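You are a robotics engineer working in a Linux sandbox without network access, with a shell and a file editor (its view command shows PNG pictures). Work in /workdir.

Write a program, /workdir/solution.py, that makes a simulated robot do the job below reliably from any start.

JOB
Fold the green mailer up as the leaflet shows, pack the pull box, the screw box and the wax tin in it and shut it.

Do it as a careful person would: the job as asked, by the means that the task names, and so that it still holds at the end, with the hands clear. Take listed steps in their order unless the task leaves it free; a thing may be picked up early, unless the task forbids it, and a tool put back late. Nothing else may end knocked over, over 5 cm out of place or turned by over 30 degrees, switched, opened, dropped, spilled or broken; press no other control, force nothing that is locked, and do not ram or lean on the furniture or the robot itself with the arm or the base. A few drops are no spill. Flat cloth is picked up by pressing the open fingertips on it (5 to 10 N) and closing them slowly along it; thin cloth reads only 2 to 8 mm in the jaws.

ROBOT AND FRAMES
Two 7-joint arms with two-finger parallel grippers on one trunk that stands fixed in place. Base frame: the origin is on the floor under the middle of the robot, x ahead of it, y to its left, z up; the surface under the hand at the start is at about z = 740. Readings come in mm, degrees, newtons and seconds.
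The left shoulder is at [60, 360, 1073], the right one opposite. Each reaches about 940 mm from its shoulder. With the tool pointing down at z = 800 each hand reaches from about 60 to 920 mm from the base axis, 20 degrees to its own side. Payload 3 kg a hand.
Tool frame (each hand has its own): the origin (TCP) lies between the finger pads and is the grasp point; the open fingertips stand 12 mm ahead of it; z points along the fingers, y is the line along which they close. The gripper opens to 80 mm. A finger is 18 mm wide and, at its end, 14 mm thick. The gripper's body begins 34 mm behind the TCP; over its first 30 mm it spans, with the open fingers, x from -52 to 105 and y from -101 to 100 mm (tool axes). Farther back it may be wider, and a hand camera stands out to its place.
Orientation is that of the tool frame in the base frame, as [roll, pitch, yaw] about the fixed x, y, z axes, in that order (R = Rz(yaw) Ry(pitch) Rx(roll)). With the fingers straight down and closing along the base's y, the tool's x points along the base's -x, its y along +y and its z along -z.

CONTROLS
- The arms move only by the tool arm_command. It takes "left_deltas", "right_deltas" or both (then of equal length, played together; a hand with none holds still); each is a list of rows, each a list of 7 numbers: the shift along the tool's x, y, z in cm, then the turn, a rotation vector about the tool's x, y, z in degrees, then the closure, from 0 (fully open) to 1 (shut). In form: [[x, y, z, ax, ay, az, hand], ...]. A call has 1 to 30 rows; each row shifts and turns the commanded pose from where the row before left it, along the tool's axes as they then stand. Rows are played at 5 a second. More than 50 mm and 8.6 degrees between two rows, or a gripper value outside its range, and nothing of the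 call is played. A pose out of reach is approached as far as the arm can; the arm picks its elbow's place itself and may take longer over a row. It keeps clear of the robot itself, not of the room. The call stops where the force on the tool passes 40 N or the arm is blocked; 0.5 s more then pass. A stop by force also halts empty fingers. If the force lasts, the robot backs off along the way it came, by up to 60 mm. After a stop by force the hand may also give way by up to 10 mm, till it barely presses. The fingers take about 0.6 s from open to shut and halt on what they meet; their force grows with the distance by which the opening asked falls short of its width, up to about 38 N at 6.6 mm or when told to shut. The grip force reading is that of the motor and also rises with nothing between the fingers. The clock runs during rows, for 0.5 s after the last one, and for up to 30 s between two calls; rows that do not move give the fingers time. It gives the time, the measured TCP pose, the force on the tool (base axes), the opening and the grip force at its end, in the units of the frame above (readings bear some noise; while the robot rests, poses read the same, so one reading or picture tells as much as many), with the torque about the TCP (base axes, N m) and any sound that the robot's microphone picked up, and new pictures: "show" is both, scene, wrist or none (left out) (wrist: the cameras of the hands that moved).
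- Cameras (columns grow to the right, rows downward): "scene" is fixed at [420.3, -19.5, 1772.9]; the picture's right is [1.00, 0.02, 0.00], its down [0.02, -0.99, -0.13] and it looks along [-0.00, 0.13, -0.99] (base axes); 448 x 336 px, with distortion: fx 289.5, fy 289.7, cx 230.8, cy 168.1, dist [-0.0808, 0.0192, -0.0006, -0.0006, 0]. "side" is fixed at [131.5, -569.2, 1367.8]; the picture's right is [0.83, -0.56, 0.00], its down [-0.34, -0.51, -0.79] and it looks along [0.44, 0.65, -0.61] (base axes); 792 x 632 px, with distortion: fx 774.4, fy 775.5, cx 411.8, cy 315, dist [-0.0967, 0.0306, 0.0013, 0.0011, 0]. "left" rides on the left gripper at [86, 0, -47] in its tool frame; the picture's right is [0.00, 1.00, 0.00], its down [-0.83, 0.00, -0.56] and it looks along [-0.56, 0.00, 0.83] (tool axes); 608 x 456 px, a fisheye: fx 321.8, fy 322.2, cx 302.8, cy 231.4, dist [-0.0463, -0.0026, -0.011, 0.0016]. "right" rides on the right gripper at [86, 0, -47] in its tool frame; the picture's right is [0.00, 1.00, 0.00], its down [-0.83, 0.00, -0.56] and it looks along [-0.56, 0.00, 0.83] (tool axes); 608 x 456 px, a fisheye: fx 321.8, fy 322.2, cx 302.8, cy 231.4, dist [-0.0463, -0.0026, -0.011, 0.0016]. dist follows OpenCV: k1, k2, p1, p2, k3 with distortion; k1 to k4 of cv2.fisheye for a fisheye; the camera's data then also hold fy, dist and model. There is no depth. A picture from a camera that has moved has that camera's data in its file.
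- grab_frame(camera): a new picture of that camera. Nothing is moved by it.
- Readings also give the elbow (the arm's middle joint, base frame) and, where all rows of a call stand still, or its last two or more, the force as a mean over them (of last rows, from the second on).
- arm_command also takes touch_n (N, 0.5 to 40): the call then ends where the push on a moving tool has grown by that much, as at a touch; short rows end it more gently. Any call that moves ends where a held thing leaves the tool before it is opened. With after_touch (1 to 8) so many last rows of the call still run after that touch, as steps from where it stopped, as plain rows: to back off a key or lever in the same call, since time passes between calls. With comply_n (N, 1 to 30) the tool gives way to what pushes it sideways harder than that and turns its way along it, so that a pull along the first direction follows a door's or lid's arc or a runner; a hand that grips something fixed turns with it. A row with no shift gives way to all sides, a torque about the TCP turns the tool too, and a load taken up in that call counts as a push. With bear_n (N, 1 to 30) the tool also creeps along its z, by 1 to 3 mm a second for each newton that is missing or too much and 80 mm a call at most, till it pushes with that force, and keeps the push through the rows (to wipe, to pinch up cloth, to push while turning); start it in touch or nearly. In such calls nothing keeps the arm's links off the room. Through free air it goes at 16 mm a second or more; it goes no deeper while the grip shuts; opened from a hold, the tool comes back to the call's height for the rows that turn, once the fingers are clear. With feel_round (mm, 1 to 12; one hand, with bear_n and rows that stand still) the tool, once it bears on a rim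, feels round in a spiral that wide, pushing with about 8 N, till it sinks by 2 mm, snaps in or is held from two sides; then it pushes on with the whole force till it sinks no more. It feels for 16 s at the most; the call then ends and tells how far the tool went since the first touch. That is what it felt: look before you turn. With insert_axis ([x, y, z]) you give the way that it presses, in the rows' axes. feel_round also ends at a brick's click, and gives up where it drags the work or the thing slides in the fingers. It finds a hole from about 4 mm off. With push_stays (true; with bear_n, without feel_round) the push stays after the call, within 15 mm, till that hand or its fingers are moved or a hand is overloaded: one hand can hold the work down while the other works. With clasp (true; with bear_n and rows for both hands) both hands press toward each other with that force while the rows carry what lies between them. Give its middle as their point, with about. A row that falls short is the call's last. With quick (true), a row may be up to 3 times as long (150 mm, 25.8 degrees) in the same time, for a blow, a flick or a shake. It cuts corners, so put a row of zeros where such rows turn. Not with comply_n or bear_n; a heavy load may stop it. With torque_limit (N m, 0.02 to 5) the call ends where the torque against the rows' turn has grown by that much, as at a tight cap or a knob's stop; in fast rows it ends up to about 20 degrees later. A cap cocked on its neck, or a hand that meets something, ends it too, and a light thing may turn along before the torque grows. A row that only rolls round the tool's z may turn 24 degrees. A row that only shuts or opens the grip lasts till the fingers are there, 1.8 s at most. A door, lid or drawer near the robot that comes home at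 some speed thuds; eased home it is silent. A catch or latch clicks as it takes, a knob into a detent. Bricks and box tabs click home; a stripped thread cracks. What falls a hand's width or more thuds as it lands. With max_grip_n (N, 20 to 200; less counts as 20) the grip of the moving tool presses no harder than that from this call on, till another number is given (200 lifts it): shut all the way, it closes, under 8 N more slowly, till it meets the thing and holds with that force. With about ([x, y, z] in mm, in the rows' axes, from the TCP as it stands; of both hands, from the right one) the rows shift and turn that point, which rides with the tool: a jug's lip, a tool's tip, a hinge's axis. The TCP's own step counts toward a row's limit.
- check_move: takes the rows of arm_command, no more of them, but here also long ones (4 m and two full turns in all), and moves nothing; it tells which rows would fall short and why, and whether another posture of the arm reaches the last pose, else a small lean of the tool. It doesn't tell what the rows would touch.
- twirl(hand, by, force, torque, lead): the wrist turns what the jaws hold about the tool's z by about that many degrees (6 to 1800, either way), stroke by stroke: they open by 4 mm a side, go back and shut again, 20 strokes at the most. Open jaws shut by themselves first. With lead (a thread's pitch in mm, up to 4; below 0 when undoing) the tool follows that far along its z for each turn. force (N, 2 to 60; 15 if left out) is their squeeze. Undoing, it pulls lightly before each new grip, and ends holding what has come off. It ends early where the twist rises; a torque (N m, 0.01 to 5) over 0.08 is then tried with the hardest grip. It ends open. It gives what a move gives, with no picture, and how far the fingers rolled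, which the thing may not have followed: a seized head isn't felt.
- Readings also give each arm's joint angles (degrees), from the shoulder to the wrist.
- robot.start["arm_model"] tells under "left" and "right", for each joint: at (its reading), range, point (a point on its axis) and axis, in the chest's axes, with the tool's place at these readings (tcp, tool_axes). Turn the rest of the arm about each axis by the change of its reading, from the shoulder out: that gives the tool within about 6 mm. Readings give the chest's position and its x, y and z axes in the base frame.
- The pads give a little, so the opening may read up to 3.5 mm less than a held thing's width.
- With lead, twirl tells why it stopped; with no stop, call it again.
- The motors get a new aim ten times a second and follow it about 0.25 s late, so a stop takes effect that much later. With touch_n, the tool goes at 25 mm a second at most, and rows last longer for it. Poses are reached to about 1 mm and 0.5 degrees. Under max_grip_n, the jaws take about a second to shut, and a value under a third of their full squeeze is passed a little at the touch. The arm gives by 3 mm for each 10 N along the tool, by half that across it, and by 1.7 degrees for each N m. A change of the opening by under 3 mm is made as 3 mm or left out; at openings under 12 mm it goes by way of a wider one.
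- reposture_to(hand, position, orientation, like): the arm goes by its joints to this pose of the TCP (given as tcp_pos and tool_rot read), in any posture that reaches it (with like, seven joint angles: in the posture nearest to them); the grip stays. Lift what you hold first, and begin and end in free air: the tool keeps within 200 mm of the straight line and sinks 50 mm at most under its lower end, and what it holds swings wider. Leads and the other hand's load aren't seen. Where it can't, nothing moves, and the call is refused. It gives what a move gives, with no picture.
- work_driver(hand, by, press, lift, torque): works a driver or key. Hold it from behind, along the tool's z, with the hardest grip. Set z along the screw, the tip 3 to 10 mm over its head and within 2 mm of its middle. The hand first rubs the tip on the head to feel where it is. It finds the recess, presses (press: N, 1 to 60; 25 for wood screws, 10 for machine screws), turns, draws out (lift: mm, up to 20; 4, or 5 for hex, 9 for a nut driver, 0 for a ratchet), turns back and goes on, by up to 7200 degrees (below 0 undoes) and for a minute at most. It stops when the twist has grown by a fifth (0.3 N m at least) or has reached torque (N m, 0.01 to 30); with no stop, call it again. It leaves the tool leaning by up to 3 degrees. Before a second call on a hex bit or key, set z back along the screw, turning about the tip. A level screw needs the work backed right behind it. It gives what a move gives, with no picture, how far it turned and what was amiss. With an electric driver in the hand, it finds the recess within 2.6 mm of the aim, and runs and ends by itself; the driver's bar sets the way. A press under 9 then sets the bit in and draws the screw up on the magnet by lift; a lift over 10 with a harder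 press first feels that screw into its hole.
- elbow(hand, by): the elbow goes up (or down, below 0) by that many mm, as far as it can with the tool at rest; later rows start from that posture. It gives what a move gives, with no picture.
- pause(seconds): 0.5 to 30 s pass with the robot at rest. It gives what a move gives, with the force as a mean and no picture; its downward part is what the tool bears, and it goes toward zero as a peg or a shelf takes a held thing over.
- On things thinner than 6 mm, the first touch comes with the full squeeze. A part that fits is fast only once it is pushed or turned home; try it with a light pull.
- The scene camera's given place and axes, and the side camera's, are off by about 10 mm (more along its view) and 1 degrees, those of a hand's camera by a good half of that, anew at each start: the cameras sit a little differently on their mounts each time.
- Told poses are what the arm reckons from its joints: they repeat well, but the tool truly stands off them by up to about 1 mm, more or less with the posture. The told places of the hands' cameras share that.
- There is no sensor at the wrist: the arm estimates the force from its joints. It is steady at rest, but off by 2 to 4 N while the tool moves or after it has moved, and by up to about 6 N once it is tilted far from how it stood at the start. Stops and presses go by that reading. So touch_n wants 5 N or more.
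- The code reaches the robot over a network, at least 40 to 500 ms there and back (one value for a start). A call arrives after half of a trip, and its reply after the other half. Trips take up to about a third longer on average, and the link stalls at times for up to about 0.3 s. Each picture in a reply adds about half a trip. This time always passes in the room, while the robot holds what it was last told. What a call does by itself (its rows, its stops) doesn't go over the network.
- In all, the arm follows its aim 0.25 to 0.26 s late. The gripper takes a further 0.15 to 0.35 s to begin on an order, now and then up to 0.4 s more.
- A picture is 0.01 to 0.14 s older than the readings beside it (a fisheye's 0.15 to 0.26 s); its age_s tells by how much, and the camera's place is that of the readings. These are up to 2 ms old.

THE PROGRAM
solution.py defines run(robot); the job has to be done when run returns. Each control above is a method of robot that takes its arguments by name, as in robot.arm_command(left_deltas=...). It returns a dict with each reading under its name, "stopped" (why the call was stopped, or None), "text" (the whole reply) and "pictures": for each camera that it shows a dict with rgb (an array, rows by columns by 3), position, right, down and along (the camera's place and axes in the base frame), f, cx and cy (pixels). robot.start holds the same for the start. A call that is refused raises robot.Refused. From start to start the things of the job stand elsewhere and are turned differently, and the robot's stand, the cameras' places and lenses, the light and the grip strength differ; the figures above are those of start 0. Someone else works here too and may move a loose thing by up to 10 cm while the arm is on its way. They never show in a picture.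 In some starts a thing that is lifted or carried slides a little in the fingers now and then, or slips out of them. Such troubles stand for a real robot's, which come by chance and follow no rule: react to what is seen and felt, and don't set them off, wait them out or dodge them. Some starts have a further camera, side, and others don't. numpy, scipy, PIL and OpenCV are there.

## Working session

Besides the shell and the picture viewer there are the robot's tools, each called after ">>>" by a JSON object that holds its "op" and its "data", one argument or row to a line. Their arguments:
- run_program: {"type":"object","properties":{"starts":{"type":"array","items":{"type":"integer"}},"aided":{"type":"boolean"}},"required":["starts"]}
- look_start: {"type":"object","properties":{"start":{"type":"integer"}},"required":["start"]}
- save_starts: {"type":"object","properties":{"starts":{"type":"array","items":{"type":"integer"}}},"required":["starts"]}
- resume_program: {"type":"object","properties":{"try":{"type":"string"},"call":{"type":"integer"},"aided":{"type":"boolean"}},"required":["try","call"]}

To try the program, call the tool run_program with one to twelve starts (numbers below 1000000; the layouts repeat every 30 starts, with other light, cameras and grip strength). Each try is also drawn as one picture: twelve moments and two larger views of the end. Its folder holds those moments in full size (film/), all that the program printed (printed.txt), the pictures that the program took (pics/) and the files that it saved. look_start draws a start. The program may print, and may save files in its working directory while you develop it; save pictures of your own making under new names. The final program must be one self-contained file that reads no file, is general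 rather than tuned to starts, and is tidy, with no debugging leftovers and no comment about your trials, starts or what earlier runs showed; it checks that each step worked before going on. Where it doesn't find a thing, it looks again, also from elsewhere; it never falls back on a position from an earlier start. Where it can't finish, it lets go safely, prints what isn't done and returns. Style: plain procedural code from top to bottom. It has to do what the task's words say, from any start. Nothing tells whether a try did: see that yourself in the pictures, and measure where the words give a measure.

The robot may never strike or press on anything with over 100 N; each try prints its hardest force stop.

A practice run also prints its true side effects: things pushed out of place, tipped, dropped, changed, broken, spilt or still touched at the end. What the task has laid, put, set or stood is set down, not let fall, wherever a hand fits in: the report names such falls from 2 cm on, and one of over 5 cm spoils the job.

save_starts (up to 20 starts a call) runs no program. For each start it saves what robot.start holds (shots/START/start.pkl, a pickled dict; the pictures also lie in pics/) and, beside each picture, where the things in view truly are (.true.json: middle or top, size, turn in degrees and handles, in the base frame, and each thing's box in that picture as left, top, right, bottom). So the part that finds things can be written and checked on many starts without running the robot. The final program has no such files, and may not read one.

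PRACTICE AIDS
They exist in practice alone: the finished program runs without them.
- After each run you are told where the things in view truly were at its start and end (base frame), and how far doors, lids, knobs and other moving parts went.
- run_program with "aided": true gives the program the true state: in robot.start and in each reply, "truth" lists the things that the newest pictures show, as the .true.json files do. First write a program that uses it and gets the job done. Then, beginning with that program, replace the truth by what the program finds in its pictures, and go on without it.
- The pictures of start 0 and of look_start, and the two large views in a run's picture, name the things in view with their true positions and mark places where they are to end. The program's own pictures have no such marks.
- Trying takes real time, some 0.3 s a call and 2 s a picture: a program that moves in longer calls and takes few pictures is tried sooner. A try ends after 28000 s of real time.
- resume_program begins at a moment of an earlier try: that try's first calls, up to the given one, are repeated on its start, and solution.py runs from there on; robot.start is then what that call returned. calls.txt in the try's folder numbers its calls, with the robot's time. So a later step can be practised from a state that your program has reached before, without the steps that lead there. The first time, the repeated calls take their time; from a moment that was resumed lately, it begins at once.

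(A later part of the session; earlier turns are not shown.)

>>> {"op": "run_program", "data": {
  "starts": [81,82,83,85,86,88,93,99,104,102,98,107]
}}

```text
start 81: the program ran to its end; ended at 1074 s after 467 calls; force stops 0; side effects: none; picture: runs/080_start81/film.png
truly, at the start (base frame, mm): green mailer middle [453.0, 147.0, 741.0], turned -58.0 degrees; pull box middle [617.0, 445.0, 753.0], turned -144.0 degrees; green mailer inside top [457.0, 149.0, 743.0], turned -58.0 degrees; screw box middle [492.0, -188.0, 748.0], turned -61.0 degrees; wax tin middle [616.0, -192.0, 749.0], turned -64.0 degrees; green mailer left back ear middle [464.0, 289.0, 741.0], turned to 0.0 degrees (shut 90.0, open 0.0); green mailer back wall middle [526.0, 192.0, 741.0], turned to -0.0 degrees (shut 90.0, open 0.0); green mailer left outer wall middle [388.0, 251.0, 741.0], turned to -0.0 degrees (shut 90.0, open 0.0); green mailer left lid wing middle [543.0, 325.0, 741.0], turned to 0.0 degrees (shut 90.0, open 0.0); green mailer left wall top middle [371.0, 279.0, 741.0], turned to 0.0 degrees (shut 90.0, open 0.0); green mailer lid middle [598.0, 237.0, 741.0], turned to -0.0 degrees (shut 90.0, open 0.0); green mailer left inner wall middle [353.0, 306.0, 741.0], turned to 0.0 degrees (shut 90.0, open 0.0); green mailer left front ear middle [321.0, 199.0, 741.0], turned to -0.0 degrees (shut 90.0, open 0.0); green mailer front wall middle [381.0, 101.0, 741.0], turned to 0.0 degrees (shut 90.0, open 0.0); green mailer right inner wall middle [553.0, -13.0, 741.0], turned to 0.0 degrees (shut 90.0, open 0.0); green mailer tuck flap middle [666.0, 280.0, 741.0], turned to -0.0 degrees (shut 90.0, open 0.0)
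truly, at the end (base frame, mm): green mailer middle [449.0, -1.0, 741.0], turned -90.0 degrees; pull box middle [479.0, -3.0, 756.0], turned 90.0 degrees; green mailer inside top [453.0, -1.0, 743.0], turned -90.0 degrees; screw box middle [437.0, 27.0, 751.0], turned -90.0 degrees; wax tin middle [429.0, -32.0, 752.0], turned -94.0 degrees; green mailer right wall top middle [450.0, -91.0, 800.0], turned to 92.5 degrees (shut 90.0, open 0.0); green mailer left wall top middle [449.0, 90.0, 800.0], turned to 91.9 degrees (shut 90.0, open 0.0); green mailer right outer wall middle [450.0, -94.0, 771.0], turned to 89.5 degrees (shut 90.0, open 0.0); green mailer left outer wall middle [449.0, 93.0, 771.0], turned to 89.5 degrees (shut 90.0, open 0.0); green mailer right lid wing middle [451.0, -83.0, 776.0], turned to 89.0 degrees (shut 90.0, open 0.0); green mailer right inner wall middle [450.0, -87.0, 771.0], turned to 86.8 degrees (shut 90.0, open 0.0); green mailer right front ear middle [418.0, -91.0, 770.0], turned to 89.5 degrees (shut 90.0, open 0.0); green mailer right back ear middle [481.0, -91.0, 769.0], turned to 89.5 degrees (shut 90.0, open 0.0); green mailer left lid wing middle [449.0, 82.0, 777.0], turned to 89.0 degrees (shut 90.0, open 0.0); green mailer left inner wall middle [449.0, 86.0, 771.0], turned to 87.4 degrees (shut 90.0, open 0.0); green mailer left back ear middle [480.0, 90.0, 769.0], turned to 89.5 degrees (shut 90.0, open 0.0)
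truly, parts that move: green mailer left back ear turns from 90 (shut) to 0 (open) degrees: 0 at the start, -0.1 to 135 on the way, 89.5 at the end; green mailer back wall turns from 90 (shut) to 0 (open) degrees: -0 at the start, -0 to 138 on the way, 90.9 at the end; green mailer left outer wall turns from 90 (shut) to 0 (open) degrees: -0 at the start, -1 to 90.5 on the way, 89.5 at the end; green mailer left lid wing turns from 90 (shut) to 0 (open) degrees: 0 at the start, 0 to 147.8 on the way, 89 at the end; green mailer left wall top turns from 90 (shut) to 0 (open) degrees: 0 at the start, -0.9 to 98.3 on the way, 91.9 at the end; green mailer lid turns from 90 (shut) to 0 (open) degrees: -0 at the start, -108.8 to 91.5 on the way, 91.5 at the end; green mailer left inner wall turns from 90 (shut) to 0 (open) degrees: 0 at the start, -0.8 to 109 on the way, 87.4 at the end; green mailer left front ear turns from 90 (shut) to 0 (open) degrees: -0 at the start, -47.6 to 147.1 on the way, 89.5 at the end
The mailer is folded, packed and shut.

start 82: the program ran to its end; ended at 1226 s after 473 calls; force stops 1, the hardest at 40 N; side effects: none; picture: runs/080_start82/film.png
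truly, at the start (base frame, mm): green mailer middle [372.0, -127.0, 741.0], turned -82.0 degrees; pull box middle [573.0, 185.0, 753.0], turned 116.0 degrees; green mailer inside top [376.0, -127.0, 743.0], turned -82.0 degrees; screw box middle [465.0, -359.0, 748.0], turned -121.0 degrees; wax tin middle [591.0, -409.0, 749.0], turned -86.0 degrees; green mailer tuck flap middle [621.0, -94.0, 741.0], turned to -0.0 degrees (shut 90.0, open 0.0); mailer leaflet middle [864.0, -17.0, 873.0], turned -108.0 degrees; green mailer left lid wing middle [529.0, -2.0, 741.0], turned to 0.0 degrees (shut 90.0, open 0.0); green mailer lid middle [541.0, -105.0, 741.0], turned to -0.0 degrees (shut 90.0, open 0.0); green mailer right inner wall middle [397.0, -314.0, 741.0], turned to 0.0 degrees (shut 90.0, open 0.0); green mailer right wall top middle [393.0, -282.0, 741.0], turned to 0.0 degrees (shut 90.0, open 0.0); green mailer right back ear middle [471.0, -230.0, 741.0], turned to 0.0 degrees (shut 90.0, open 0.0); green mailer right lid wing middle [556.0, -208.0, 741.0], turned to 0.0 degrees (shut 90.0, open 0.0); green mailer right outer wall middle [389.0, -249.0, 741.0], turned to -0.0 degrees (shut 90.0, open 0.0); green mailer left back ear middle [441.0, -2.0, 741.0], turned to 0.0 degrees (shut 90.0, open 0.0); green mailer back wall middle [458.0, -116.0, 741.0], turned to -0.0 degrees (shut 90.0, open 0.0)
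truly, at the end (base frame, mm): green mailer middle [449.0, -1.0, 741.0], turned -90.0 degrees; pull box middle [479.0, -2.0, 756.0], turned 90.0 degrees; green mailer inside top [453.0, -1.0, 743.0], turned -90.0 degrees; screw box middle [437.0, 27.0, 751.0], turned -90.0 degrees; wax tin middle [429.0, -31.0, 752.0], turned -116.0 degrees; green mailer right wall top middle [449.0, -91.0, 800.0], turned to 92.6 degrees (shut 90.0, open 0.0); green mailer left wall top middle [449.0, 90.0, 800.0], turned to 90.6 degrees (shut 90.0, open 0.0); green mailer right outer wall middle [449.0, -94.0, 771.0], turned to 89.5 degrees (shut 90.0, open 0.0); green mailer left outer wall middle [449.0, 93.0, 771.0], turned to 89.5 degrees (shut 90.0, open 0.0); green mailer right lid wing middle [449.0, -83.0, 776.0], turned to 89.0 degrees (shut 90.0, open 0.0); green mailer right inner wall middle [449.0, -87.0, 771.0], turned to 86.7 degrees (shut 90.0, open 0.0); green mailer right front ear middle [417.0, -91.0, 770.0], turned to 89.5 degrees (shut 90.0, open 0.0); green mailer right back ear middle [480.0, -91.0, 769.0], turned to 89.5 degrees (shut 90.0, open 0.0); green mailer left lid wing middle [449.0, 82.0, 777.0], turned to 89.3 degrees (shut 90.0, open 0.0); green mailer left inner wall middle [449.0, 86.0, 771.0], turned to 88.7 degrees (shut 90.0, open 0.0); green mailer left back ear middle [480.0, 90.0, 769.0], turned to 89.5 degrees (shut 90.0, open 0.0)
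truly, parts that move: green mailer tuck flap turns from 90 (shut) to 0 (open) degrees: -0 at the start, -0 to 109 on the way, 88.2 at the end; green mailer left lid wing turns from 90 (shut) to 0 (open) degrees: 0 at the start, 0 to 149.8 on the way, 89.3 at the end; green mailer lid turns from 90 (shut) to 0 (open) degrees: -0 at the start, -108.4 to 91.4 on the way, 91.4 at the end; green mailer right inner wall turns from 90 (shut) to 0 (open) degrees: 0 at the start, -1.2 to 102.8 on the way, 86.7 at the end; green mailer right wall top turns from 90 (shut) to 0 (open) degrees: 0 at the start, -1.2 to 98.1 on the way, 92.6 at the end; green mailer right back ear turns from 90 (shut) to 0 (open) degrees: 0 at the start, -0.3 to 147 on the way, 89.5 at the end; green mailer right lid wing turns from 90 (shut) to 0 (open) degrees: 0 at the start, 0 to 147.2 on the way, 89 at the end; green mailer right outer wall turns from 90 (shut) to 0 (open) degrees: -0 at the start, -2.5 to 90.4 on the way, 89.5 at the end
The mailer is folded, packed and shut.

start 83: the program ran to its end; ended at 1131 s after 490 calls; force stops 0; side effects: none; picture: runs/080_start83/film.png
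truly, at the start (base frame, mm): green mailer middle [401.0, 143.0, 741.0], turned -124.0 degrees; pull box middle [463.0, 473.0, 753.0], turned 74.0 degrees; green mailer inside top [405.0, 141.0, 743.0], turned -124.0 degrees; screw box middle [408.0, -155.0, 748.0], turned -56.0 degrees; wax tin middle [493.0, -192.0, 749.0], turned -94.0 degrees; green mailer left inner wall middle [508.0, 298.0, 741.0], turned to 0.0 degrees (shut 90.0, open 0.0); green mailer left wall top middle [490.0, 272.0, 741.0], turned to 0.0 degrees (shut 90.0, open 0.0); green mailer left outer wall middle [471.0, 245.0, 741.0], turned to -0.0 degrees (shut 90.0, open 0.0); green mailer left back ear middle [536.0, 190.0, 741.0], turned to 0.0 degrees (shut 90.0, open 0.0); green mailer right back ear middle [406.0, 1.0, 741.0], turned to 0.0 degrees (shut 90.0, open 0.0); green mailer right lid wing middle [484.0, -39.0, 741.0], turned to 0.0 degrees (shut 90.0, open 0.0); green mailer left front ear middle [397.0, 286.0, 741.0], turned to -0.0 degrees (shut 90.0, open 0.0); green mailer right wall top middle [313.0, 15.0, 741.0], turned to 0.0 degrees (shut 90.0, open 0.0); green mailer right inner wall middle [295.0, -12.0, 741.0], turned to 0.0 degrees (shut 90.0, open 0.0); green mailer right outer wall middle [332.0, 42.0, 741.0], turned to -0.0 degrees (shut 90.0, open 0.0); green mailer left lid wing middle [601.0, 132.0, 741.0], turned to 0.0 degrees (shut 90.0, open 0.0)
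truly, at the end (base frame, mm): green mailer middle [442.0, -1.0, 741.0], turned -90.0 degrees; pull box middle [472.0, 0.0, 756.0], turned 90.0 degrees; green mailer inside top [446.0, -1.0, 743.0], turned -90.0 degrees; screw box middle [425.0, 26.0, 751.0], turned -90.0 degrees; wax tin middle [418.0, -31.0, 752.0], turned -124.0 degrees; green mailer right wall top middle [442.0, -92.0, 800.0], turned to 92.7 degrees (shut 90.0, open 0.0); green mailer left wall top middle [441.0, 89.0, 800.0], turned to 91.8 degrees (shut 90.0, open 0.0); green mailer right outer wall middle [442.0, -95.0, 771.0], turned to 89.5 degrees (shut 90.0, open 0.0); green mailer left outer wall middle [441.0, 92.0, 771.0], turned to 89.5 degrees (shut 90.0, open 0.0); green mailer right inner wall middle [442.0, -88.0, 771.0], turned to 86.6 degrees (shut 90.0, open 0.0); green mailer right lid wing middle [442.0, -83.0, 776.0], turned to 90.3 degrees (shut 90.0, open 0.0); green mailer right back ear middle [473.0, -91.0, 769.0], turned to 89.5 degrees (shut 90.0, open 0.0); green mailer right front ear middle [410.0, -92.0, 770.0], turned to 89.5 degrees (shut 90.0, open 0.0); green mailer left lid wing middle [442.0, 81.0, 777.0], turned to 89.0 degrees (shut 90.0, open 0.0); green mailer left inner wall middle [441.0, 85.0, 771.0], turned to 87.5 degrees (shut 90.0, open 0.0); green mailer left back ear middle [472.0, 89.0, 769.0], turned to 89.5 degrees (shut 90.0, open 0.0)
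truly, parts that move: green mailer left inner wall turns from 90 (shut) to 0 (open) degrees: 0 at the start, 0 to 110.4 on the way, 87.5 at the end; green mailer left wall top turns from 90 (shut) to 0 (open) degrees: 0 at the start, 0 to 98.7 on the way, 91.8 at the end; green mailer left outer wall turns from 90 (shut) to 0 (open) degrees: -0 at the start, -1 to 90.5 on the way, 89.5 at the end; green mailer left back ear turns from 90 (shut) to 0 (open) degrees: 0 at the start, -0.1 to 136.3 on the way, 89.5 at the end; green mailer right back ear turns from 90 (shut) to 0 (open) degrees: 0 at the start, -0.2 to 148.1 on the way, 89.5 at the end; green mailer right lid wing turns from 90 (shut) to 0 (open) degrees: 0 at the start, 0 to 151.4 on the way, 90.3 at the end; green mailer left front ear turns from 90 (shut) to 0 (open) degrees: -0 at the start, -45 to 144.7 on the way, 89.5 at the end; green mailer right wall top turns from 90 (shut) to 0 (open) degrees: 0 at the start, -0.9 to 98.5 on the way, 92.7 at the end
Could not pack the screw box: the fingers missed the screw box
The mailer is folded, packed and shut.

start 85: the program ran to its end; ended at 1243 s after 490 calls; force stops 0; side effects: none; picture: runs/080_start85/film.png
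truly, at the start (base frame, mm): green mailer middle [421.0, -119.0, 741.0], turned -57.0 degrees; pull box middle [504.0, 176.0, 753.0], turned -177.0 degrees; green mailer inside top [425.0, -117.0, 743.0], turned -57.0 degrees; screw box middle [429.0, -419.0, 748.0], turned -97.0 degrees; wax tin middle [496.0, -374.0, 749.0], turned -107.0 degrees; green mailer tuck flap middle [633.0, 17.0, 741.0], turned to -0.0 degrees (shut 90.0, open 0.0); green mailer lid middle [565.0, -27.0, 741.0], turned to -0.0 degrees (shut 90.0, open 0.0); green mailer left lid wing middle [509.0, 61.0, 741.0], turned to 0.0 degrees (shut 90.0, open 0.0); green mailer right inner wall middle [523.0, -277.0, 741.0], turned to 0.0 degrees (shut 90.0, open 0.0); green mailer right lid wing middle [622.0, -113.0, 741.0], turned to 0.0 degrees (shut 90.0, open 0.0); green mailer back wall middle [494.0, -72.0, 741.0], turned to -0.0 degrees (shut 90.0, open 0.0); mailer leaflet middle [851.0, -13.0, 873.0], turned -102.0 degrees; green mailer right wall top middle [506.0, -250.0, 741.0], turned to 0.0 degrees (shut 90.0, open 0.0); green mailer right front ear middle [412.0, -261.0, 741.0], turned to -0.0 degrees (shut 90.0, open 0.0); green mailer left back ear middle [431.0, 24.0, 741.0], turned to 0.0 degrees (shut 90.0, open 0.0); green mailer right outer wall middle [488.0, -222.0, 741.0], turned to -0.0 degrees (shut 90.0, open 0.0)
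truly, at the end (base frame, mm): green mailer middle [448.0, 0.0, 741.0], turned -90.0 degrees; pull box middle [478.0, -1.0, 756.0], turned 90.0 degrees; green mailer inside top [452.0, 0.0, 743.0], turned -90.0 degrees; screw box middle [435.0, 27.0, 751.0], turned -91.0 degrees; wax tin middle [428.0, -31.0, 752.0], turned -137.0 degrees; green mailer right wall top middle [449.0, -91.0, 800.0], turned to 92.6 degrees (shut 90.0, open 0.0); green mailer left wall top middle [448.0, 90.0, 800.0], turned to 91.1 degrees (shut 90.0, open 0.0); green mailer right outer wall middle [449.0, -94.0, 771.0], turned to 89.5 degrees (shut 90.0, open 0.0); green mailer left outer wall middle [448.0, 93.0, 771.0], turned to 89.5 degrees (shut 90.0, open 0.0); green mailer right lid wing middle [449.0, -83.0, 776.0], turned to 89.0 degrees (shut 90.0, open 0.0); green mailer right inner wall middle [449.0, -87.0, 771.0], turned to 86.7 degrees (shut 90.0, open 0.0); green mailer right front ear middle [417.0, -91.0, 770.0], turned to 89.5 degrees (shut 90.0, open 0.0); green mailer right back ear middle [480.0, -90.0, 769.0], turned to 89.5 degrees (shut 90.0, open 0.0); green mailer left lid wing middle [449.0, 82.0, 777.0], turned to 89.0 degrees (shut 90.0, open 0.0); green mailer left inner wall middle [448.0, 86.0, 771.0], turned to 88.2 degrees (shut 90.0, open 0.0); green mailer left back ear middle [479.0, 90.0, 769.0], turned to 89.5 degrees (shut 90.0, open 0.0)
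truly, parts that move: green mailer tuck flap turns from 90 (shut) to 0 (open) degrees: -0 at the start, -0 to 109.3 on the way, 88.2 at the end; green mailer lid turns from 90 (shut) to 0 (open) degrees: -0 at the start, -107.9 to 91.4 on the way, 91.4 at the end; green mailer left lid wing turns from 90 (shut) to 0 (open) degrees: 0 at the start, 0 to 149.1 on the way, 89 at the end; green mailer right inner wall turns from 90 (shut) to 0 (open) degrees: 0 at the start, -0.8 to 109.6 on the way, 86.7 at the end; green mailer right lid wing turns from 90 (shut) to 0 (open) degrees: 0 at the start, 0 to 148.4 on the way, 89 at the end; green mailer back wall turns from 90 (shut) to 0 (open) degrees: -0 at the start, -0 to 138 on the way, 91 at the end; green mailer right wall top turns from 90 (shut) to 0 (open) degrees: 0 at the start, -0.7 to 98.1 on the way, 92.6 at the end; green mailer right front ear turns from 90 (shut) to 0 (open) degrees: -0 at the start, -48.3 to 145.2 on the way, 89.5 at the end
The mailer is folded, packed and shut.

start 86: the program ran to its end; ended at 1121 s after 486 calls; force stops 0; side effects: none; picture: runs/080_start86/film.png
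truly, at the start (base frame, mm): green mailer middle [382.0, -146.0, 741.0], turned -125.0 degrees; pull box middle [461.0, 260.0, 753.0], turned -4.0 degrees; green mailer inside top [386.0, -148.0, 743.0], turned -125.0 degrees; screw box middle [406.0, -407.0, 748.0], turned -91.0 degrees; wax tin middle [522.0, -408.0, 749.0], turned -72.0 degrees; green mailer left inner wall middle [491.0, 8.0, 741.0], turned to 0.0 degrees (shut 90.0, open 0.0); green mailer right lid wing middle [462.0, -329.0, 741.0], turned to 0.0 degrees (shut 90.0, open 0.0); green mailer left wall top middle [472.0, -18.0, 741.0], turned to 0.0 degrees (shut 90.0, open 0.0); green mailer left back ear middle [518.0, -101.0, 741.0], turned to 0.0 degrees (shut 90.0, open 0.0); mailer leaflet middle [850.0, -34.0, 873.0], turned -107.0 degrees; green mailer left outer wall middle [453.0, -45.0, 741.0], turned to -0.0 degrees (shut 90.0, open 0.0); green mailer left lid wing middle [582.0, -160.0, 741.0], turned to 0.0 degrees (shut 90.0, open 0.0); green mailer right back ear middle [385.0, -288.0, 741.0], turned to 0.0 degrees (shut 90.0, open 0.0); green mailer tuck flap middle [588.0, -291.0, 741.0], turned to -0.0 degrees (shut 90.0, open 0.0); green mailer left front ear middle [380.0, -3.0, 741.0], turned to -0.0 degrees (shut 90.0, open 0.0); green mailer lid middle [522.0, -244.0, 741.0], turned to -0.0 degrees (shut 90.0, open 0.0)
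truly, at the end (base frame, mm): green mailer middle [446.0, -2.0, 741.0], turned -90.0 degrees; pull box middle [476.0, -3.0, 756.0], turned -90.0 degrees; green mailer inside top [450.0, -2.0, 743.0], turned -90.0 degrees; screw box middle [433.0, 26.0, 751.0], turned -91.0 degrees; wax tin middle [424.0, -34.0, 752.0], turned -102.0 degrees; green mailer right wall top middle [446.0, -93.0, 800.0], turned to 92.9 degrees (shut 90.0, open 0.0); green mailer left wall top middle [446.0, 88.0, 800.0], turned to 91.5 degrees (shut 90.0, open 0.0); green mailer right outer wall middle [446.0, -96.0, 771.0], turned to 89.5 degrees (shut 90.0, open 0.0); green mailer left outer wall middle [446.0, 91.0, 771.0], turned to 89.5 degrees (shut 90.0, open 0.0); green mailer right inner wall middle [446.0, -89.0, 771.0], turned to 86.4 degrees (shut 90.0, open 0.0); green mailer right back ear middle [477.0, -93.0, 769.0], turned to 89.5 degrees (shut 90.0, open 0.0); green mailer right lid wing middle [447.0, -84.0, 776.0], turned to 90.7 degrees (shut 90.0, open 0.0); green mailer left lid wing middle [447.0, 80.0, 777.0], turned to 89.0 degrees (shut 90.0, open 0.0); green mailer left inner wall middle [446.0, 84.0, 771.0], turned to 87.8 degrees (shut 90.0, open 0.0); green mailer left back ear middle [477.0, 88.0, 769.0], turned to 89.5 degrees (shut 90.0, open 0.0); green mailer left front ear middle [415.0, 88.0, 770.0], turned to 89.5 degrees (shut 90.0, open 0.0)
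truly, parts that move: green mailer left inner wall turns from 90 (shut) to 0 (open) degrees: 0 at the start, 0 to 109.3 on the way, 87.8 at the end; green mailer right lid wing turns from 90 (shut) to 0 (open) degrees: 0 at the start, 0 to 152 on the way, 90.7 at the end; green mailer left wall top turns from 90 (shut) to 0 (open) degrees: 0 at the start, 0 to 99.3 on the way, 91.5 at the end; green mailer left back ear turns from 90 (shut) to 0 (open) degrees: 0 at the start, -0.1 to 135.8 on the way, 89.5 at the end; green mailer left outer wall turns from 90 (shut) to 0 (open) degrees: -0 at the start, -1 to 90.5 on the way, 89.5 at the end; green mailer left lid wing turns from 90 (shut) to 0 (open) degrees: 0 at the start, 0 to 147.7 on the way, 89 at the end; green mailer right back ear turns from 90 (shut) to 0 (open) degrees: 0 at the start, -0.3 to 147.1 on the way, 89.5 at the end; green mailer tuck flap turns from 90 (shut) to 0 (open) degrees: -0 at the start, -0 to 109 on the way, 88.2 at the end
The mailer is folded, packed and shut.

start 88: the program ran to its end; ended at 1105 s after 484 calls; force stops 0; side effects: none; picture: runs/080_start88/film.png
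truly, at the start (base frame, mm): green mailer middle [512.0, 138.0, 741.0], turned -60.0 degrees; pull box middle [578.0, 398.0, 753.0], turned 44.0 degrees; green mailer inside top [516.0, 140.0, 743.0], turned -60.0 degrees; screw box middle [492.0, -209.0, 748.0], turned -60.0 degrees; wax tin middle [645.0, -240.0, 749.0], turned -106.0 degrees; green mailer right inner wall middle [607.0, -24.0, 741.0], turned to 0.0 degrees (shut 90.0, open 0.0); green mailer right wall top middle [591.0, 3.0, 741.0], turned to 0.0 degrees (shut 90.0, open 0.0); green mailer right front ear middle [497.0, -4.0, 741.0], turned to -0.0 degrees (shut 90.0, open 0.0); green mailer left lid wing middle [608.0, 314.0, 741.0], turned to 0.0 degrees (shut 90.0, open 0.0); green mailer lid middle [659.0, 224.0, 741.0], turned to -0.0 degrees (shut 90.0, open 0.0); green mailer left back ear middle [527.0, 280.0, 741.0], turned to 0.0 degrees (shut 90.0, open 0.0); green mailer right outer wall middle [574.0, 32.0, 741.0], turned to -0.0 degrees (shut 90.0, open 0.0); green mailer back wall middle [587.0, 181.0, 741.0], turned to -0.0 degrees (shut 90.0, open 0.0); green mailer tuck flap middle [729.0, 265.0, 741.0], turned to -0.0 degrees (shut 90.0, open 0.0); green mailer left outer wall middle [450.0, 244.0, 741.0], turned to -0.0 degrees (shut 90.0, open 0.0); green mailer left wall top middle [434.0, 272.0, 741.0], turned to 0.0 degrees (shut 90.0, open 0.0)
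truly, at the end (base frame, mm): green mailer middle [448.0, 0.0, 741.0], turned -89.0 degrees; pull box middle [478.0, 1.0, 756.0], turned -90.0 degrees; green mailer inside top [452.0, 0.0, 743.0], turned -89.0 degrees; screw box middle [435.0, 27.0, 751.0], turned -91.0 degrees; wax tin middle [429.0, -31.0, 752.0], turned -135.0 degrees; green mailer left wall top middle [447.0, 90.0, 800.0], turned to 91.5 degrees (shut 90.0, open 0.0); green mailer right wall top middle [449.0, -90.0, 800.0], turned to 92.9 degrees (shut 90.0, open 0.0); green mailer left outer wall middle [447.0, 94.0, 771.0], turned to 89.5 degrees (shut 90.0, open 0.0); green mailer right outer wall middle [449.0, -94.0, 771.0], turned to 89.5 degrees (shut 90.0, open 0.0); green mailer left lid wing middle [448.0, 82.0, 777.0], turned to 89.0 degrees (shut 90.0, open 0.0); green mailer left inner wall middle [447.0, 86.0, 771.0], turned to 87.8 degrees (shut 90.0, open 0.0); green mailer left back ear middle [478.0, 90.0, 769.0], turned to 89.5 degrees (shut 90.0, open 0.0); green mailer right lid wing middle [449.0, -82.0, 776.0], turned to 89.1 degrees (shut 90.0, open 0.0); green mailer right inner wall middle [449.0, -86.0, 771.0], turned to 86.4 degrees (shut 90.0, open 0.0); green mailer right front ear middle [417.0, -90.0, 770.0], turned to 89.5 degrees (shut 90.0, open 0.0); green mailer left front ear middle [415.0, 90.0, 770.0], turned to 89.5 degrees (shut 90.0, open 0.0)
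truly, parts that move: green mailer right inner wall turns from 90 (shut) to 0 (open) degrees: 0 at the start, -0.1 to 99 on the way, 86.4 at the end; green mailer right wall top turns from 90 (shut) to 0 (open) degrees: 0 at the start, -0.1 to 98 on the way, 92.9 at the end; green mailer right front ear turns from 90 (shut) to 0 (open) degrees: -0 at the start, -42.9 to 146.6 on the way, 89.5 at the end; green mailer left lid wing turns from 90 (shut) to 0 (open) degrees: 0 at the start, 0 to 148.5 on the way, 89 at the end; green mailer lid turns from 90 (shut) to 0 (open) degrees: -0 at the start, -108.7 to 91.3 on the way, 91.3 at the end; green mailer left back ear turns from 90 (shut) to 0 (open) degrees: 0 at the start, 0 to 134.4 on the way, 89.5 at the end; green mailer right outer wall turns from 90 (shut) to 0 (open) degrees: -0 at the start, -2.3 to 90.4 on the way, 89.5 at the end; green mailer back wall turns from 90 (shut) to 0 (open) degrees: -0 at the start, -0 to 137.5 on the way, 91.1 at the end
The mailer is folded, packed and shut.

start 93: the program ran to its end; ended at 1099 s after 484 calls; force stops 0; side effects: none; picture: runs/080_start93/film.png
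truly, at the start (base frame, mm): green mailer middle [380.0, 25.0, 741.0], turned -63.0 degrees; pull box middle [516.0, 303.0, 753.0], turned 109.0 degrees; green mailer inside top [384.0, 27.0, 743.0], turned -63.0 degrees; screw box middle [409.0, -283.0, 748.0], turned -119.0 degrees; wax tin middle [553.0, -294.0, 749.0], turned -89.0 degrees; mailer leaflet middle [818.0, 54.0, 873.0], turned -86.0 degrees; green mailer tuck flap middle [605.0, 137.0, 741.0], turned to -0.0 degrees (shut 90.0, open 0.0); green mailer lid middle [533.0, 101.0, 741.0], turned to -0.0 degrees (shut 90.0, open 0.0); green mailer left lid wing middle [487.0, 194.0, 741.0], turned to 0.0 degrees (shut 90.0, open 0.0); green mailer right lid wing middle [580.0, 9.0, 741.0], turned to 0.0 degrees (shut 90.0, open 0.0); green mailer back wall middle [457.0, 63.0, 741.0], turned to -0.0 degrees (shut 90.0, open 0.0); green mailer right inner wall middle [464.0, -144.0, 741.0], turned to 0.0 degrees (shut 90.0, open 0.0); green mailer left back ear middle [405.0, 165.0, 741.0], turned to 0.0 degrees (shut 90.0, open 0.0); green mailer right back ear middle [507.0, -40.0, 741.0], turned to 0.0 degrees (shut 90.0, open 0.0); green mailer right wall top middle [450.0, -115.0, 741.0], turned to 0.0 degrees (shut 90.0, open 0.0); green mailer right outer wall middle [435.0, -85.0, 741.0], turned to -0.0 degrees (shut 90.0, open 0.0)
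truly, at the end (base frame, mm): green mailer middle [448.0, -1.0, 741.0], turned -89.0 degrees; pull box middle [478.0, 0.0, 756.0], turned 90.0 degrees; green mailer inside top [452.0, -1.0, 743.0], turned -89.0 degrees; screw box middle [436.0, 29.0, 751.0], turned -90.0 degrees; wax tin middle [428.0, -32.0, 752.0], turned -118.0 degrees; green mailer right wall top middle [449.0, -91.0, 800.0], turned to 93.4 degrees (shut 90.0, open 0.0); green mailer left wall top middle [447.0, 90.0, 800.0], turned to 91.3 degrees (shut 90.0, open 0.0); green mailer right outer wall middle [449.0, -94.0, 771.0], turned to 89.5 degrees (shut 90.0, open 0.0); green mailer left outer wall middle [447.0, 93.0, 771.0], turned to 89.5 degrees (shut 90.0, open 0.0); green mailer right lid wing middle [450.0, -83.0, 776.0], turned to 89.0 degrees (shut 90.0, open 0.0); green mailer right inner wall middle [449.0, -87.0, 771.0], turned to 85.9 degrees (shut 90.0, open 0.0); green mailer right front ear middle [417.0, -91.0, 770.0], turned to 89.5 degrees (shut 90.0, open 0.0); green mailer left lid wing middle [448.0, 82.0, 777.0], turned to 89.0 degrees (shut 90.0, open 0.0); green mailer left inner wall middle [447.0, 86.0, 771.0], turned to 88.0 degrees (shut 90.0, open 0.0); green mailer right back ear middle [480.0, -90.0, 769.0], turned to 89.5 degrees (shut 90.0, open 0.0); green mailer left back ear middle [478.0, 90.0, 769.0], turned to 89.5 degrees (shut 90.0, open 0.0)
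truly, parts that move: green mailer tuck flap turns from 90 (shut) to 0 (open) degrees: -0 at the start, -0 to 108.7 on the way, 88.1 at the end; green mailer lid turns from 90 (shut) to 0 (open) degrees: -0 at the start, -107.5 to 91.4 on the way, 91.4 at the end; green mailer left lid wing turns from 90 (shut) to 0 (open) degrees: 0 at the start, 0 to 147.7 on the way, 89 at the end; green mailer right lid wing turns from 90 (shut) to 0 (open) degrees: 0 at the start, 0 to 148.7 on the way, 89 at the end; green mailer back wall turns from 90 (shut) to 0 (open) degrees: -0 at the start, -0 to 137.4 on the way, 91 at the end; green mailer right inner wall turns from 90 (shut) to 0 (open) degrees: 0 at the start, -0.4 to 99.3 on the way, 85.9 at the end; green mailer left back ear turns from 90 (shut) to 0 (open) degrees: 0 at the start, 0 to 135.8 on the way, 89.5 at the end; green mailer right back ear turns from 90 (shut) to 0 (open) degrees: 0 at the start, -0.2 to 146.9 on the way, 89.5 at the end
The mailer is folded, packed and shut.

start 99: the program ran to its end; ended at 1447 s after 730 calls; force stops 0; side effects: wax tin was dropped, not set down; wax tin was let fall 6 cm into its place; picture: runs/080_start99/film.png
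truly, at the start (base frame, mm): green mailer middle [381.0, 79.0, 741.0], turned -118.0 degrees; pull box middle [496.0, 419.0, 753.0], turned -63.0 degrees; green mailer inside top [385.0, 77.0, 743.0], turned -118.0 degrees; screw box middle [425.0, -209.0, 748.0], turned -102.0 degrees; wax tin middle [503.0, -251.0, 749.0], turned -99.0 degrees; green mailer left inner wall middle [470.0, 245.0, 741.0], turned to 0.0 degrees (shut 90.0, open 0.0); green mailer right lid wing middle [484.0, -93.0, 741.0], turned to 0.0 degrees (shut 90.0, open 0.0); green mailer left wall top middle [454.0, 217.0, 741.0], turned to 0.0 degrees (shut 90.0, open 0.0); green mailer tuck flap middle [603.0, -39.0, 741.0], turned to -0.0 degrees (shut 90.0, open 0.0); green mailer left outer wall middle [439.0, 188.0, 741.0], turned to -0.0 degrees (shut 90.0, open 0.0); green mailer left front ear middle [360.0, 220.0, 741.0], turned to -0.0 degrees (shut 90.0, open 0.0); green mailer left back ear middle [510.0, 141.0, 741.0], turned to 0.0 degrees (shut 90.0, open 0.0); green mailer lid middle [532.0, -1.0, 741.0], turned to -0.0 degrees (shut 90.0, open 0.0); mailer leaflet middle [820.0, -5.0, 873.0], turned -93.0 degrees; green mailer right back ear middle [402.0, -62.0, 741.0], turned to 0.0 degrees (shut 90.0, open 0.0); green mailer left lid wing middle [581.0, 90.0, 741.0], turned to 0.0 degrees (shut 90.0, open 0.0)
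truly, at the end (base frame, mm): green mailer middle [454.0, 0.0, 741.0], turned -90.0 degrees; pull box middle [485.0, 1.0, 756.0], turned -90.0 degrees; green mailer inside top [458.0, 0.0, 743.0], turned -90.0 degrees; screw box middle [443.0, 27.0, 751.0], turned -90.0 degrees; wax tin middle [432.0, -104.0, 764.0], turned 179.0 degrees; green mailer left lid wing middle [549.0, 83.0, 847.0], turned to 88.7 degrees (shut 90.0, open 0.0); green mailer right lid wing middle [549.0, -83.0, 847.0], turned to 88.5 degrees (shut 90.0, open 0.0); green mailer left wall top middle [454.0, 90.0, 800.0], turned to 91.3 degrees (shut 90.0, open 0.0); green mailer right wall top middle [454.0, -90.0, 800.0], turned to 92.7 degrees (shut 90.0, open 0.0); green mailer left outer wall middle [454.0, 94.0, 771.0], turned to 89.5 degrees (shut 90.0, open 0.0); green mailer right outer wall middle [454.0, -93.0, 771.0], turned to 89.5 degrees (shut 90.0, open 0.0); green mailer left back ear middle [486.0, 90.0, 770.0], turned to 89.5 degrees (shut 90.0, open 0.0); green mailer right back ear middle [486.0, -90.0, 770.0], turned to 89.5 degrees (shut 90.0, open 0.0); green mailer left inner wall middle [454.0, 86.0, 771.0], turned to 88.0 degrees (shut 90.0, open 0.0); green mailer right inner wall middle [454.0, -86.0, 771.0], turned to 86.6 degrees (shut 90.0, open 0.0); green mailer left front ear middle [423.0, 90.0, 770.0], turned to 89.5 degrees (shut 90.0, open 0.0)
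truly, parts that move: green mailer left inner wall turns from 90 (shut) to 0 (open) degrees: 0 at the start, 0 to 109.5 on the way, 88 at the end; green mailer right lid wing turns from 90 (shut) to 0 (open) degrees: 0 at the start, 0 to 148.5 on the way, 88.5 at the end; green mailer left wall top turns from 90 (shut) to 0 (open) degrees: 0 at the start, 0 to 98.1 on the way, 91.3 at the end; green mailer tuck flap turns from 90 (shut) to 0 (open) degrees: -0 at the start, -0 to 109 on the way, 59.6 at the end; green mailer left outer wall turns from 90 (shut) to 0 (open) degrees: -0 at the start, -1.1 to 90.5 on the way, 89.5 at the end; green mailer left front ear turns from 90 (shut) to 0 (open) degrees: -0 at the start, -48.9 to 145.6 on the way, 89.5 at the end; green mailer left back ear turns from 90 (shut) to 0 (open) degrees: 0 at the start, 0 to 136.3 on the way, 89.5 at the end; green mailer lid turns from 90 (shut) to 0 (open) degrees: -0 at the start, -108.5 to 8.1 on the way, -59.5 at the end
Could not pack the wax tin: stopped in row 16 (right hand): the held thing left the tool; the commanded pose is now the measured one
Could not pack the wax tin: stopped in row 19 (right hand): the held thing left the tool; the commanded pose is now the measured one
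Could not pack the wax tin: the wax tin is nowhere to be seen
Could not pack the wax tin: the wax tin is nowhere to be seen
Could not pack the wax tin: the wax tin is nowhere to be seen
Could not pack the wax tin: the wax tin is nowhere to be seen
Could not pack the wax tin: the wax tin is nowhere to be seen
Could not pack the wax tin: the wax tin is nowhere to be seen
Not done: pack the wax tin, shut the lid

start 104: the program ran to its end; ended at 1235 s after 545 calls; force stops 0; side effects: none; picture: runs/080_start104/film.png
truly, at the start (base frame, mm): green mailer middle [614.0, -21.0, 741.0], turned -53.0 degrees; pull box middle [714.0, 363.0, 753.0], turned -85.0 degrees; green mailer inside top [617.0, -19.0, 743.0], turned -53.0 degrees; screw box middle [625.0, -254.0, 748.0], turned -103.0 degrees; wax tin middle [740.0, -304.0, 749.0], turned -94.0 degrees; green mailer left inner wall middle [500.0, 129.0, 741.0], turned to 0.0 degrees (shut 90.0, open 0.0); green mailer left back ear middle [612.0, 121.0, 741.0], turned to 0.0 degrees (shut 90.0, open 0.0); green mailer right front ear middle [615.0, -164.0, 741.0], turned to -0.0 degrees (shut 90.0, open 0.0); green mailer left wall top middle [520.0, 103.0, 741.0], turned to 0.0 degrees (shut 90.0, open 0.0); green mailer left outer wall middle [540.0, 77.0, 741.0], turned to -0.0 degrees (shut 90.0, open 0.0); green mailer left lid wing middle [688.0, 164.0, 741.0], turned to 0.0 degrees (shut 90.0, open 0.0); green mailer front wall middle [545.0, -73.0, 741.0], turned to 0.0 degrees (shut 90.0, open 0.0); green mailer left front ear middle [477.0, 19.0, 741.0], turned to -0.0 degrees (shut 90.0, open 0.0); green mailer back wall middle [683.0, 30.0, 741.0], turned to -0.0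 degrees (shut 90.0, open 0.0); green mailer right outer wall middle [688.0, -120.0, 741.0], turned to -0.0 degrees (shut 90.0, open 0.0); green mailer lid middle [750.0, 81.0, 741.0], turned to -0.0 degrees (shut 90.0, open 0.0)
truly, at the end (base frame, mm): green mailer middle [493.0, -2.0, 741.0], turned -90.0 degrees; pull box middle [524.0, -3.0, 756.0], turned -90.0 degrees; green mailer inside top [497.0, -2.0, 743.0], turned -90.0 degrees; screw box middle [481.0, 25.0, 751.0], turned -90.0 degrees; wax tin middle [473.0, -33.0, 752.0], turned -124.0 degrees; green mailer right wall top middle [494.0, -92.0, 800.0], turned to 92.8 degrees (shut 90.0, open 0.0); green mailer left wall top middle [493.0, 88.0, 800.0], turned to 92.2 degrees (shut 90.0, open 0.0); green mailer right outer wall middle [494.0, -95.0, 771.0], turned to 89.5 degrees (shut 90.0, open 0.0); green mailer left outer wall middle [493.0, 92.0, 771.0], turned to 89.5 degrees (shut 90.0, open 0.0); green mailer right lid wing middle [494.0, -84.0, 776.0], turned to 89.0 degrees (shut 90.0, open 0.0); green mailer right inner wall middle [494.0, -88.0, 771.0], turned to 86.5 degrees (shut 90.0, open 0.0); green mailer right front ear middle [462.0, -92.0, 770.0], turned to 89.5 degrees (shut 90.0, open 0.0); green mailer right back ear middle [525.0, -92.0, 769.0], turned to 89.5 degrees (shut 90.0, open 0.0); green mailer left lid wing middle [494.0, 80.0, 777.0], turned to 89.0 degrees (shut 90.0, open 0.0); green mailer left inner wall middle [493.0, 84.0, 771.0], turned to 87.1 degrees (shut 90.0, open 0.0); green mailer left back ear middle [524.0, 88.0, 769.0], turned to 89.5 degrees (shut 90.0, open 0.0)
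truly, parts that move: green mailer left inner wall turns from 90 (shut) to 0 (open) degrees: 0 at the start, 0 to 105.7 on the way, 87.1 at the end; green mailer left back ear turns from 90 (shut) to 0 (open) degrees: 0 at the start, 0 to 135.1 on the way, 89.5 at the end; green mailer right front ear turns from 90 (shut) to 0 (open) degrees: -0 at the start, -46.1 to 144.4 on the way, 89.5 at the end; green mailer left wall top turns from 90 (shut) to 0 (open) degrees: 0 at the start, 0 to 98 on the way, 92.2 at the end; green mailer left outer wall turns from 90 (shut) to 0 (open) degrees: -0 at the start, -0.9 to 90.5 on the way, 89.5 at the end; green mailer left lid wing turns from 90 (shut) to 0 (open) degrees: 0 at the start, 0 to 147.8 on the way, 89 at the end; green mailer front wall turns from 90 (shut) to 0 (open) degrees: 0 at the start, -8.4 to 151.2 on the way, 89.4 at the end; green mailer left front ear turns from 90 (shut) to 0 (open) degrees: -0 at the start, -46.1 to 146.1 on the way, 89.5 at the end
Could not pack the pull box: the fingers missed the pull box
The mailer is folded, packed and shut.

start 102: the program ran to its end; ended at 1112 s after 485 calls; force stops 0; side effects: none; picture: runs/080_start102/film.png
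truly, at the start (base frame, mm): green mailer middle [399.0, 92.0, 741.0], turned -86.0 degrees; pull box middle [524.0, 343.0, 753.0], turned -174.0 degrees; green mailer inside top [403.0, 92.0, 743.0], turned -86.0 degrees; screw box middle [439.0, -258.0, 748.0], turned -104.0 degrees; wax tin middle [547.0, -245.0, 749.0], turned -64.0 degrees; green mailer right inner wall middle [411.0, -96.0, 741.0], turned to 0.0 degrees (shut 90.0, open 0.0); green mailer right back ear middle [491.0, -17.0, 741.0], turned to 0.0 degrees (shut 90.0, open 0.0); green mailer right wall top middle [409.0, -64.0, 741.0], turned to 0.0 degrees (shut 90.0, open 0.0); green mailer right lid wing middle [576.0, 0.0, 741.0], turned to 0.0 degrees (shut 90.0, open 0.0); green mailer right outer wall middle [407.0, -31.0, 741.0], turned to -0.0 degrees (shut 90.0, open 0.0); green mailer left lid wing middle [563.0, 207.0, 741.0], turned to 0.0 degrees (shut 90.0, open 0.0); green mailer left back ear middle [476.0, 212.0, 741.0], turned to 0.0 degrees (shut 90.0, open 0.0); green mailer right front ear middle [322.0, -28.0, 741.0], turned to -0.0 degrees (shut 90.0, open 0.0); green mailer left inner wall middle [386.0, 280.0, 741.0], turned to 0.0 degrees (shut 90.0, open 0.0); green mailer back wall middle [485.0, 98.0, 741.0], turned to -0.0 degrees (shut 90.0, open 0.0); mailer leaflet middle [830.0, 168.0, 873.0], turned -93.0 degrees
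truly, at the end (base frame, mm): green mailer middle [448.0, -1.0, 741.0], turned -90.0 degrees; pull box middle [478.0, -2.0, 756.0], turned 90.0 degrees; green mailer inside top [452.0, -1.0, 743.0], turned -90.0 degrees; screw box middle [436.0, 27.0, 751.0], turned -90.0 degrees; wax tin middle [430.0, -32.0, 752.0], turned -93.0 degrees; green mailer right wall top middle [449.0, -91.0, 800.0], turned to 93.3 degrees (shut 90.0, open 0.0); green mailer left wall top middle [448.0, 89.0, 801.0], turned to 90.4 degrees (shut 90.0, open 0.0); green mailer right outer wall middle [449.0, -95.0, 771.0], turned to 89.5 degrees (shut 90.0, open 0.0); green mailer left outer wall middle [448.0, 92.0, 771.0], turned to 89.5 degrees (shut 90.0, open 0.0); green mailer right lid wing middle [449.0, -83.0, 776.0], turned to 89.0 degrees (shut 90.0, open 0.0); green mailer right inner wall middle [449.0, -87.0, 771.0], turned to 86.0 degrees (shut 90.0, open 0.0); green mailer right front ear middle [417.0, -91.0, 770.0], turned to 89.5 degrees (shut 90.0, open 0.0); green mailer right back ear middle [480.0, -91.0, 769.0], turned to 89.5 degrees (shut 90.0, open 0.0); green mailer left lid wing middle [448.0, 81.0, 777.0], turned to 89.0 degrees (shut 90.0, open 0.0); green mailer left inner wall middle [448.0, 85.0, 771.0], turned to 88.9 degrees (shut 90.0, open 0.0); green mailer left back ear middle [479.0, 89.0, 769.0], turned to 89.5 degrees (shut 90.0, open 0.0)
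truly, parts that move: green mailer right inner wall turns from 90 (shut) to 0 (open) degrees: 0 at the start, -0.1 to 99 on the way, 86 at the end; green mailer right back ear turns from 90 (shut) to 0 (open) degrees: 0 at the start, -0.1 to 146.2 on the way, 89.5 at the end; green mailer right wall top turns from 90 (shut) to 0 (open) degrees: 0 at the start, -0.2 to 98.4 on the way, 93.3 at the end; green mailer right lid wing turns from 90 (shut) to 0 (open) degrees: 0 at the start, 0 to 147.1 on the way, 89 at the end; green mailer right outer wall turns from 90 (shut) to 0 (open) degrees: -0 at the start, -2.5 to 90.4 on the way, 89.5 at the end; green mailer left lid wing turns from 90 (shut) to 0 (open) degrees: 0 at the start, 0 to 147.8 on the way, 89 at the end; green mailer left back ear turns from 90 (shut) to 0 (open) degrees: 0 at the start, 0 to 134.3 on the way, 89.5 at the end; green mailer right front ear turns from 90 (shut) to 0 (open) degrees: -0 at the start, -48.6 to 146.4 on the way, 89.5 at the end
The mailer is folded, packed and shut.

start 98: the program ran to its end; ended at 1247 s after 503 calls; force stops 0; side effects: none; picture: runs/080_start98/film.png
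truly, at the start (base frame, mm): green mailer middle [382.0, -23.0, 741.0], turned -127.0 degrees; pull box middle [504.0, 282.0, 753.0], turned -158.0 degrees; green mailer inside top [385.0, -25.0, 743.0], turned -127.0 degrees; screw box middle [437.0, -303.0, 748.0], turned -69.0 degrees; wax tin middle [553.0, -327.0, 749.0], turned -75.0 degrees; green mailer left inner wall middle [494.0, 128.0, 741.0], turned to 0.0 degrees (shut 90.0, open 0.0); green mailer right lid wing middle [458.0, -208.0, 741.0], turned to 0.0 degrees (shut 90.0, open 0.0); green mailer left wall top middle [475.0, 103.0, 741.0], turned to 0.0 degrees (shut 90.0, open 0.0); green mailer left back ear middle [518.0, 19.0, 741.0], turned to 0.0 degrees (shut 90.0, open 0.0); green mailer right back ear middle [382.0, -165.0, 741.0], turned to 0.0 degrees (shut 90.0, open 0.0); mailer leaflet middle [833.0, -71.0, 873.0], turned -92.0 degrees; green mailer left lid wing middle [581.0, -41.0, 741.0], turned to 0.0 degrees (shut 90.0, open 0.0); green mailer left outer wall middle [455.0, 76.0, 741.0], turned to -0.0 degrees (shut 90.0, open 0.0); green mailer lid middle [519.0, -124.0, 741.0], turned to -0.0 degrees (shut 90.0, open 0.0); green mailer tuck flap middle [584.0, -172.0, 741.0], turned to -0.0 degrees (shut 90.0, open 0.0); green mailer back wall middle [451.0, -74.0, 741.0], turned to -0.0 degrees (shut 90.0, open 0.0)
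truly, at the end (base frame, mm): green mailer middle [449.0, -1.0, 741.0], turned -90.0 degrees; pull box middle [479.0, 0.0, 756.0], turned 90.0 degrees; green mailer inside top [453.0, -1.0, 743.0], turned -90.0 degrees; screw box middle [435.0, 27.0, 751.0], turned -90.0 degrees; wax tin middle [428.0, -32.0, 752.0], turned -104.0 degrees; green mailer right wall top middle [449.0, -91.0, 800.0], turned to 92.5 degrees (shut 90.0, open 0.0); green mailer left wall top middle [448.0, 89.0, 800.0], turned to 92.7 degrees (shut 90.0, open 0.0); green mailer right outer wall middle [449.0, -95.0, 771.0], turned to 89.5 degrees (shut 90.0, open 0.0); green mailer left outer wall middle [448.0, 92.0, 771.0], turned to 89.5 degrees (shut 90.0, open 0.0); green mailer right lid wing middle [450.0, -83.0, 776.0], turned to 89.0 degrees (shut 90.0, open 0.0); green mailer right inner wall middle [449.0, -87.0, 771.0], turned to 86.8 degrees (shut 90.0, open 0.0); green mailer right front ear middle [418.0, -91.0, 770.0], turned to 89.5 degrees (shut 90.0, open 0.0); green mailer right back ear middle [480.0, -91.0, 769.0], turned to 89.5 degrees (shut 90.0, open 0.0); green mailer left lid wing middle [449.0, 81.0, 777.0], turned to 89.2 degrees (shut 90.0, open 0.0); green mailer left inner wall middle [448.0, 85.0, 771.0], turned to 86.6 degrees (shut 90.0, open 0.0); green mailer left back ear middle [479.0, 89.0, 769.0], turned to 89.5 degrees (shut 90.0, open 0.0)
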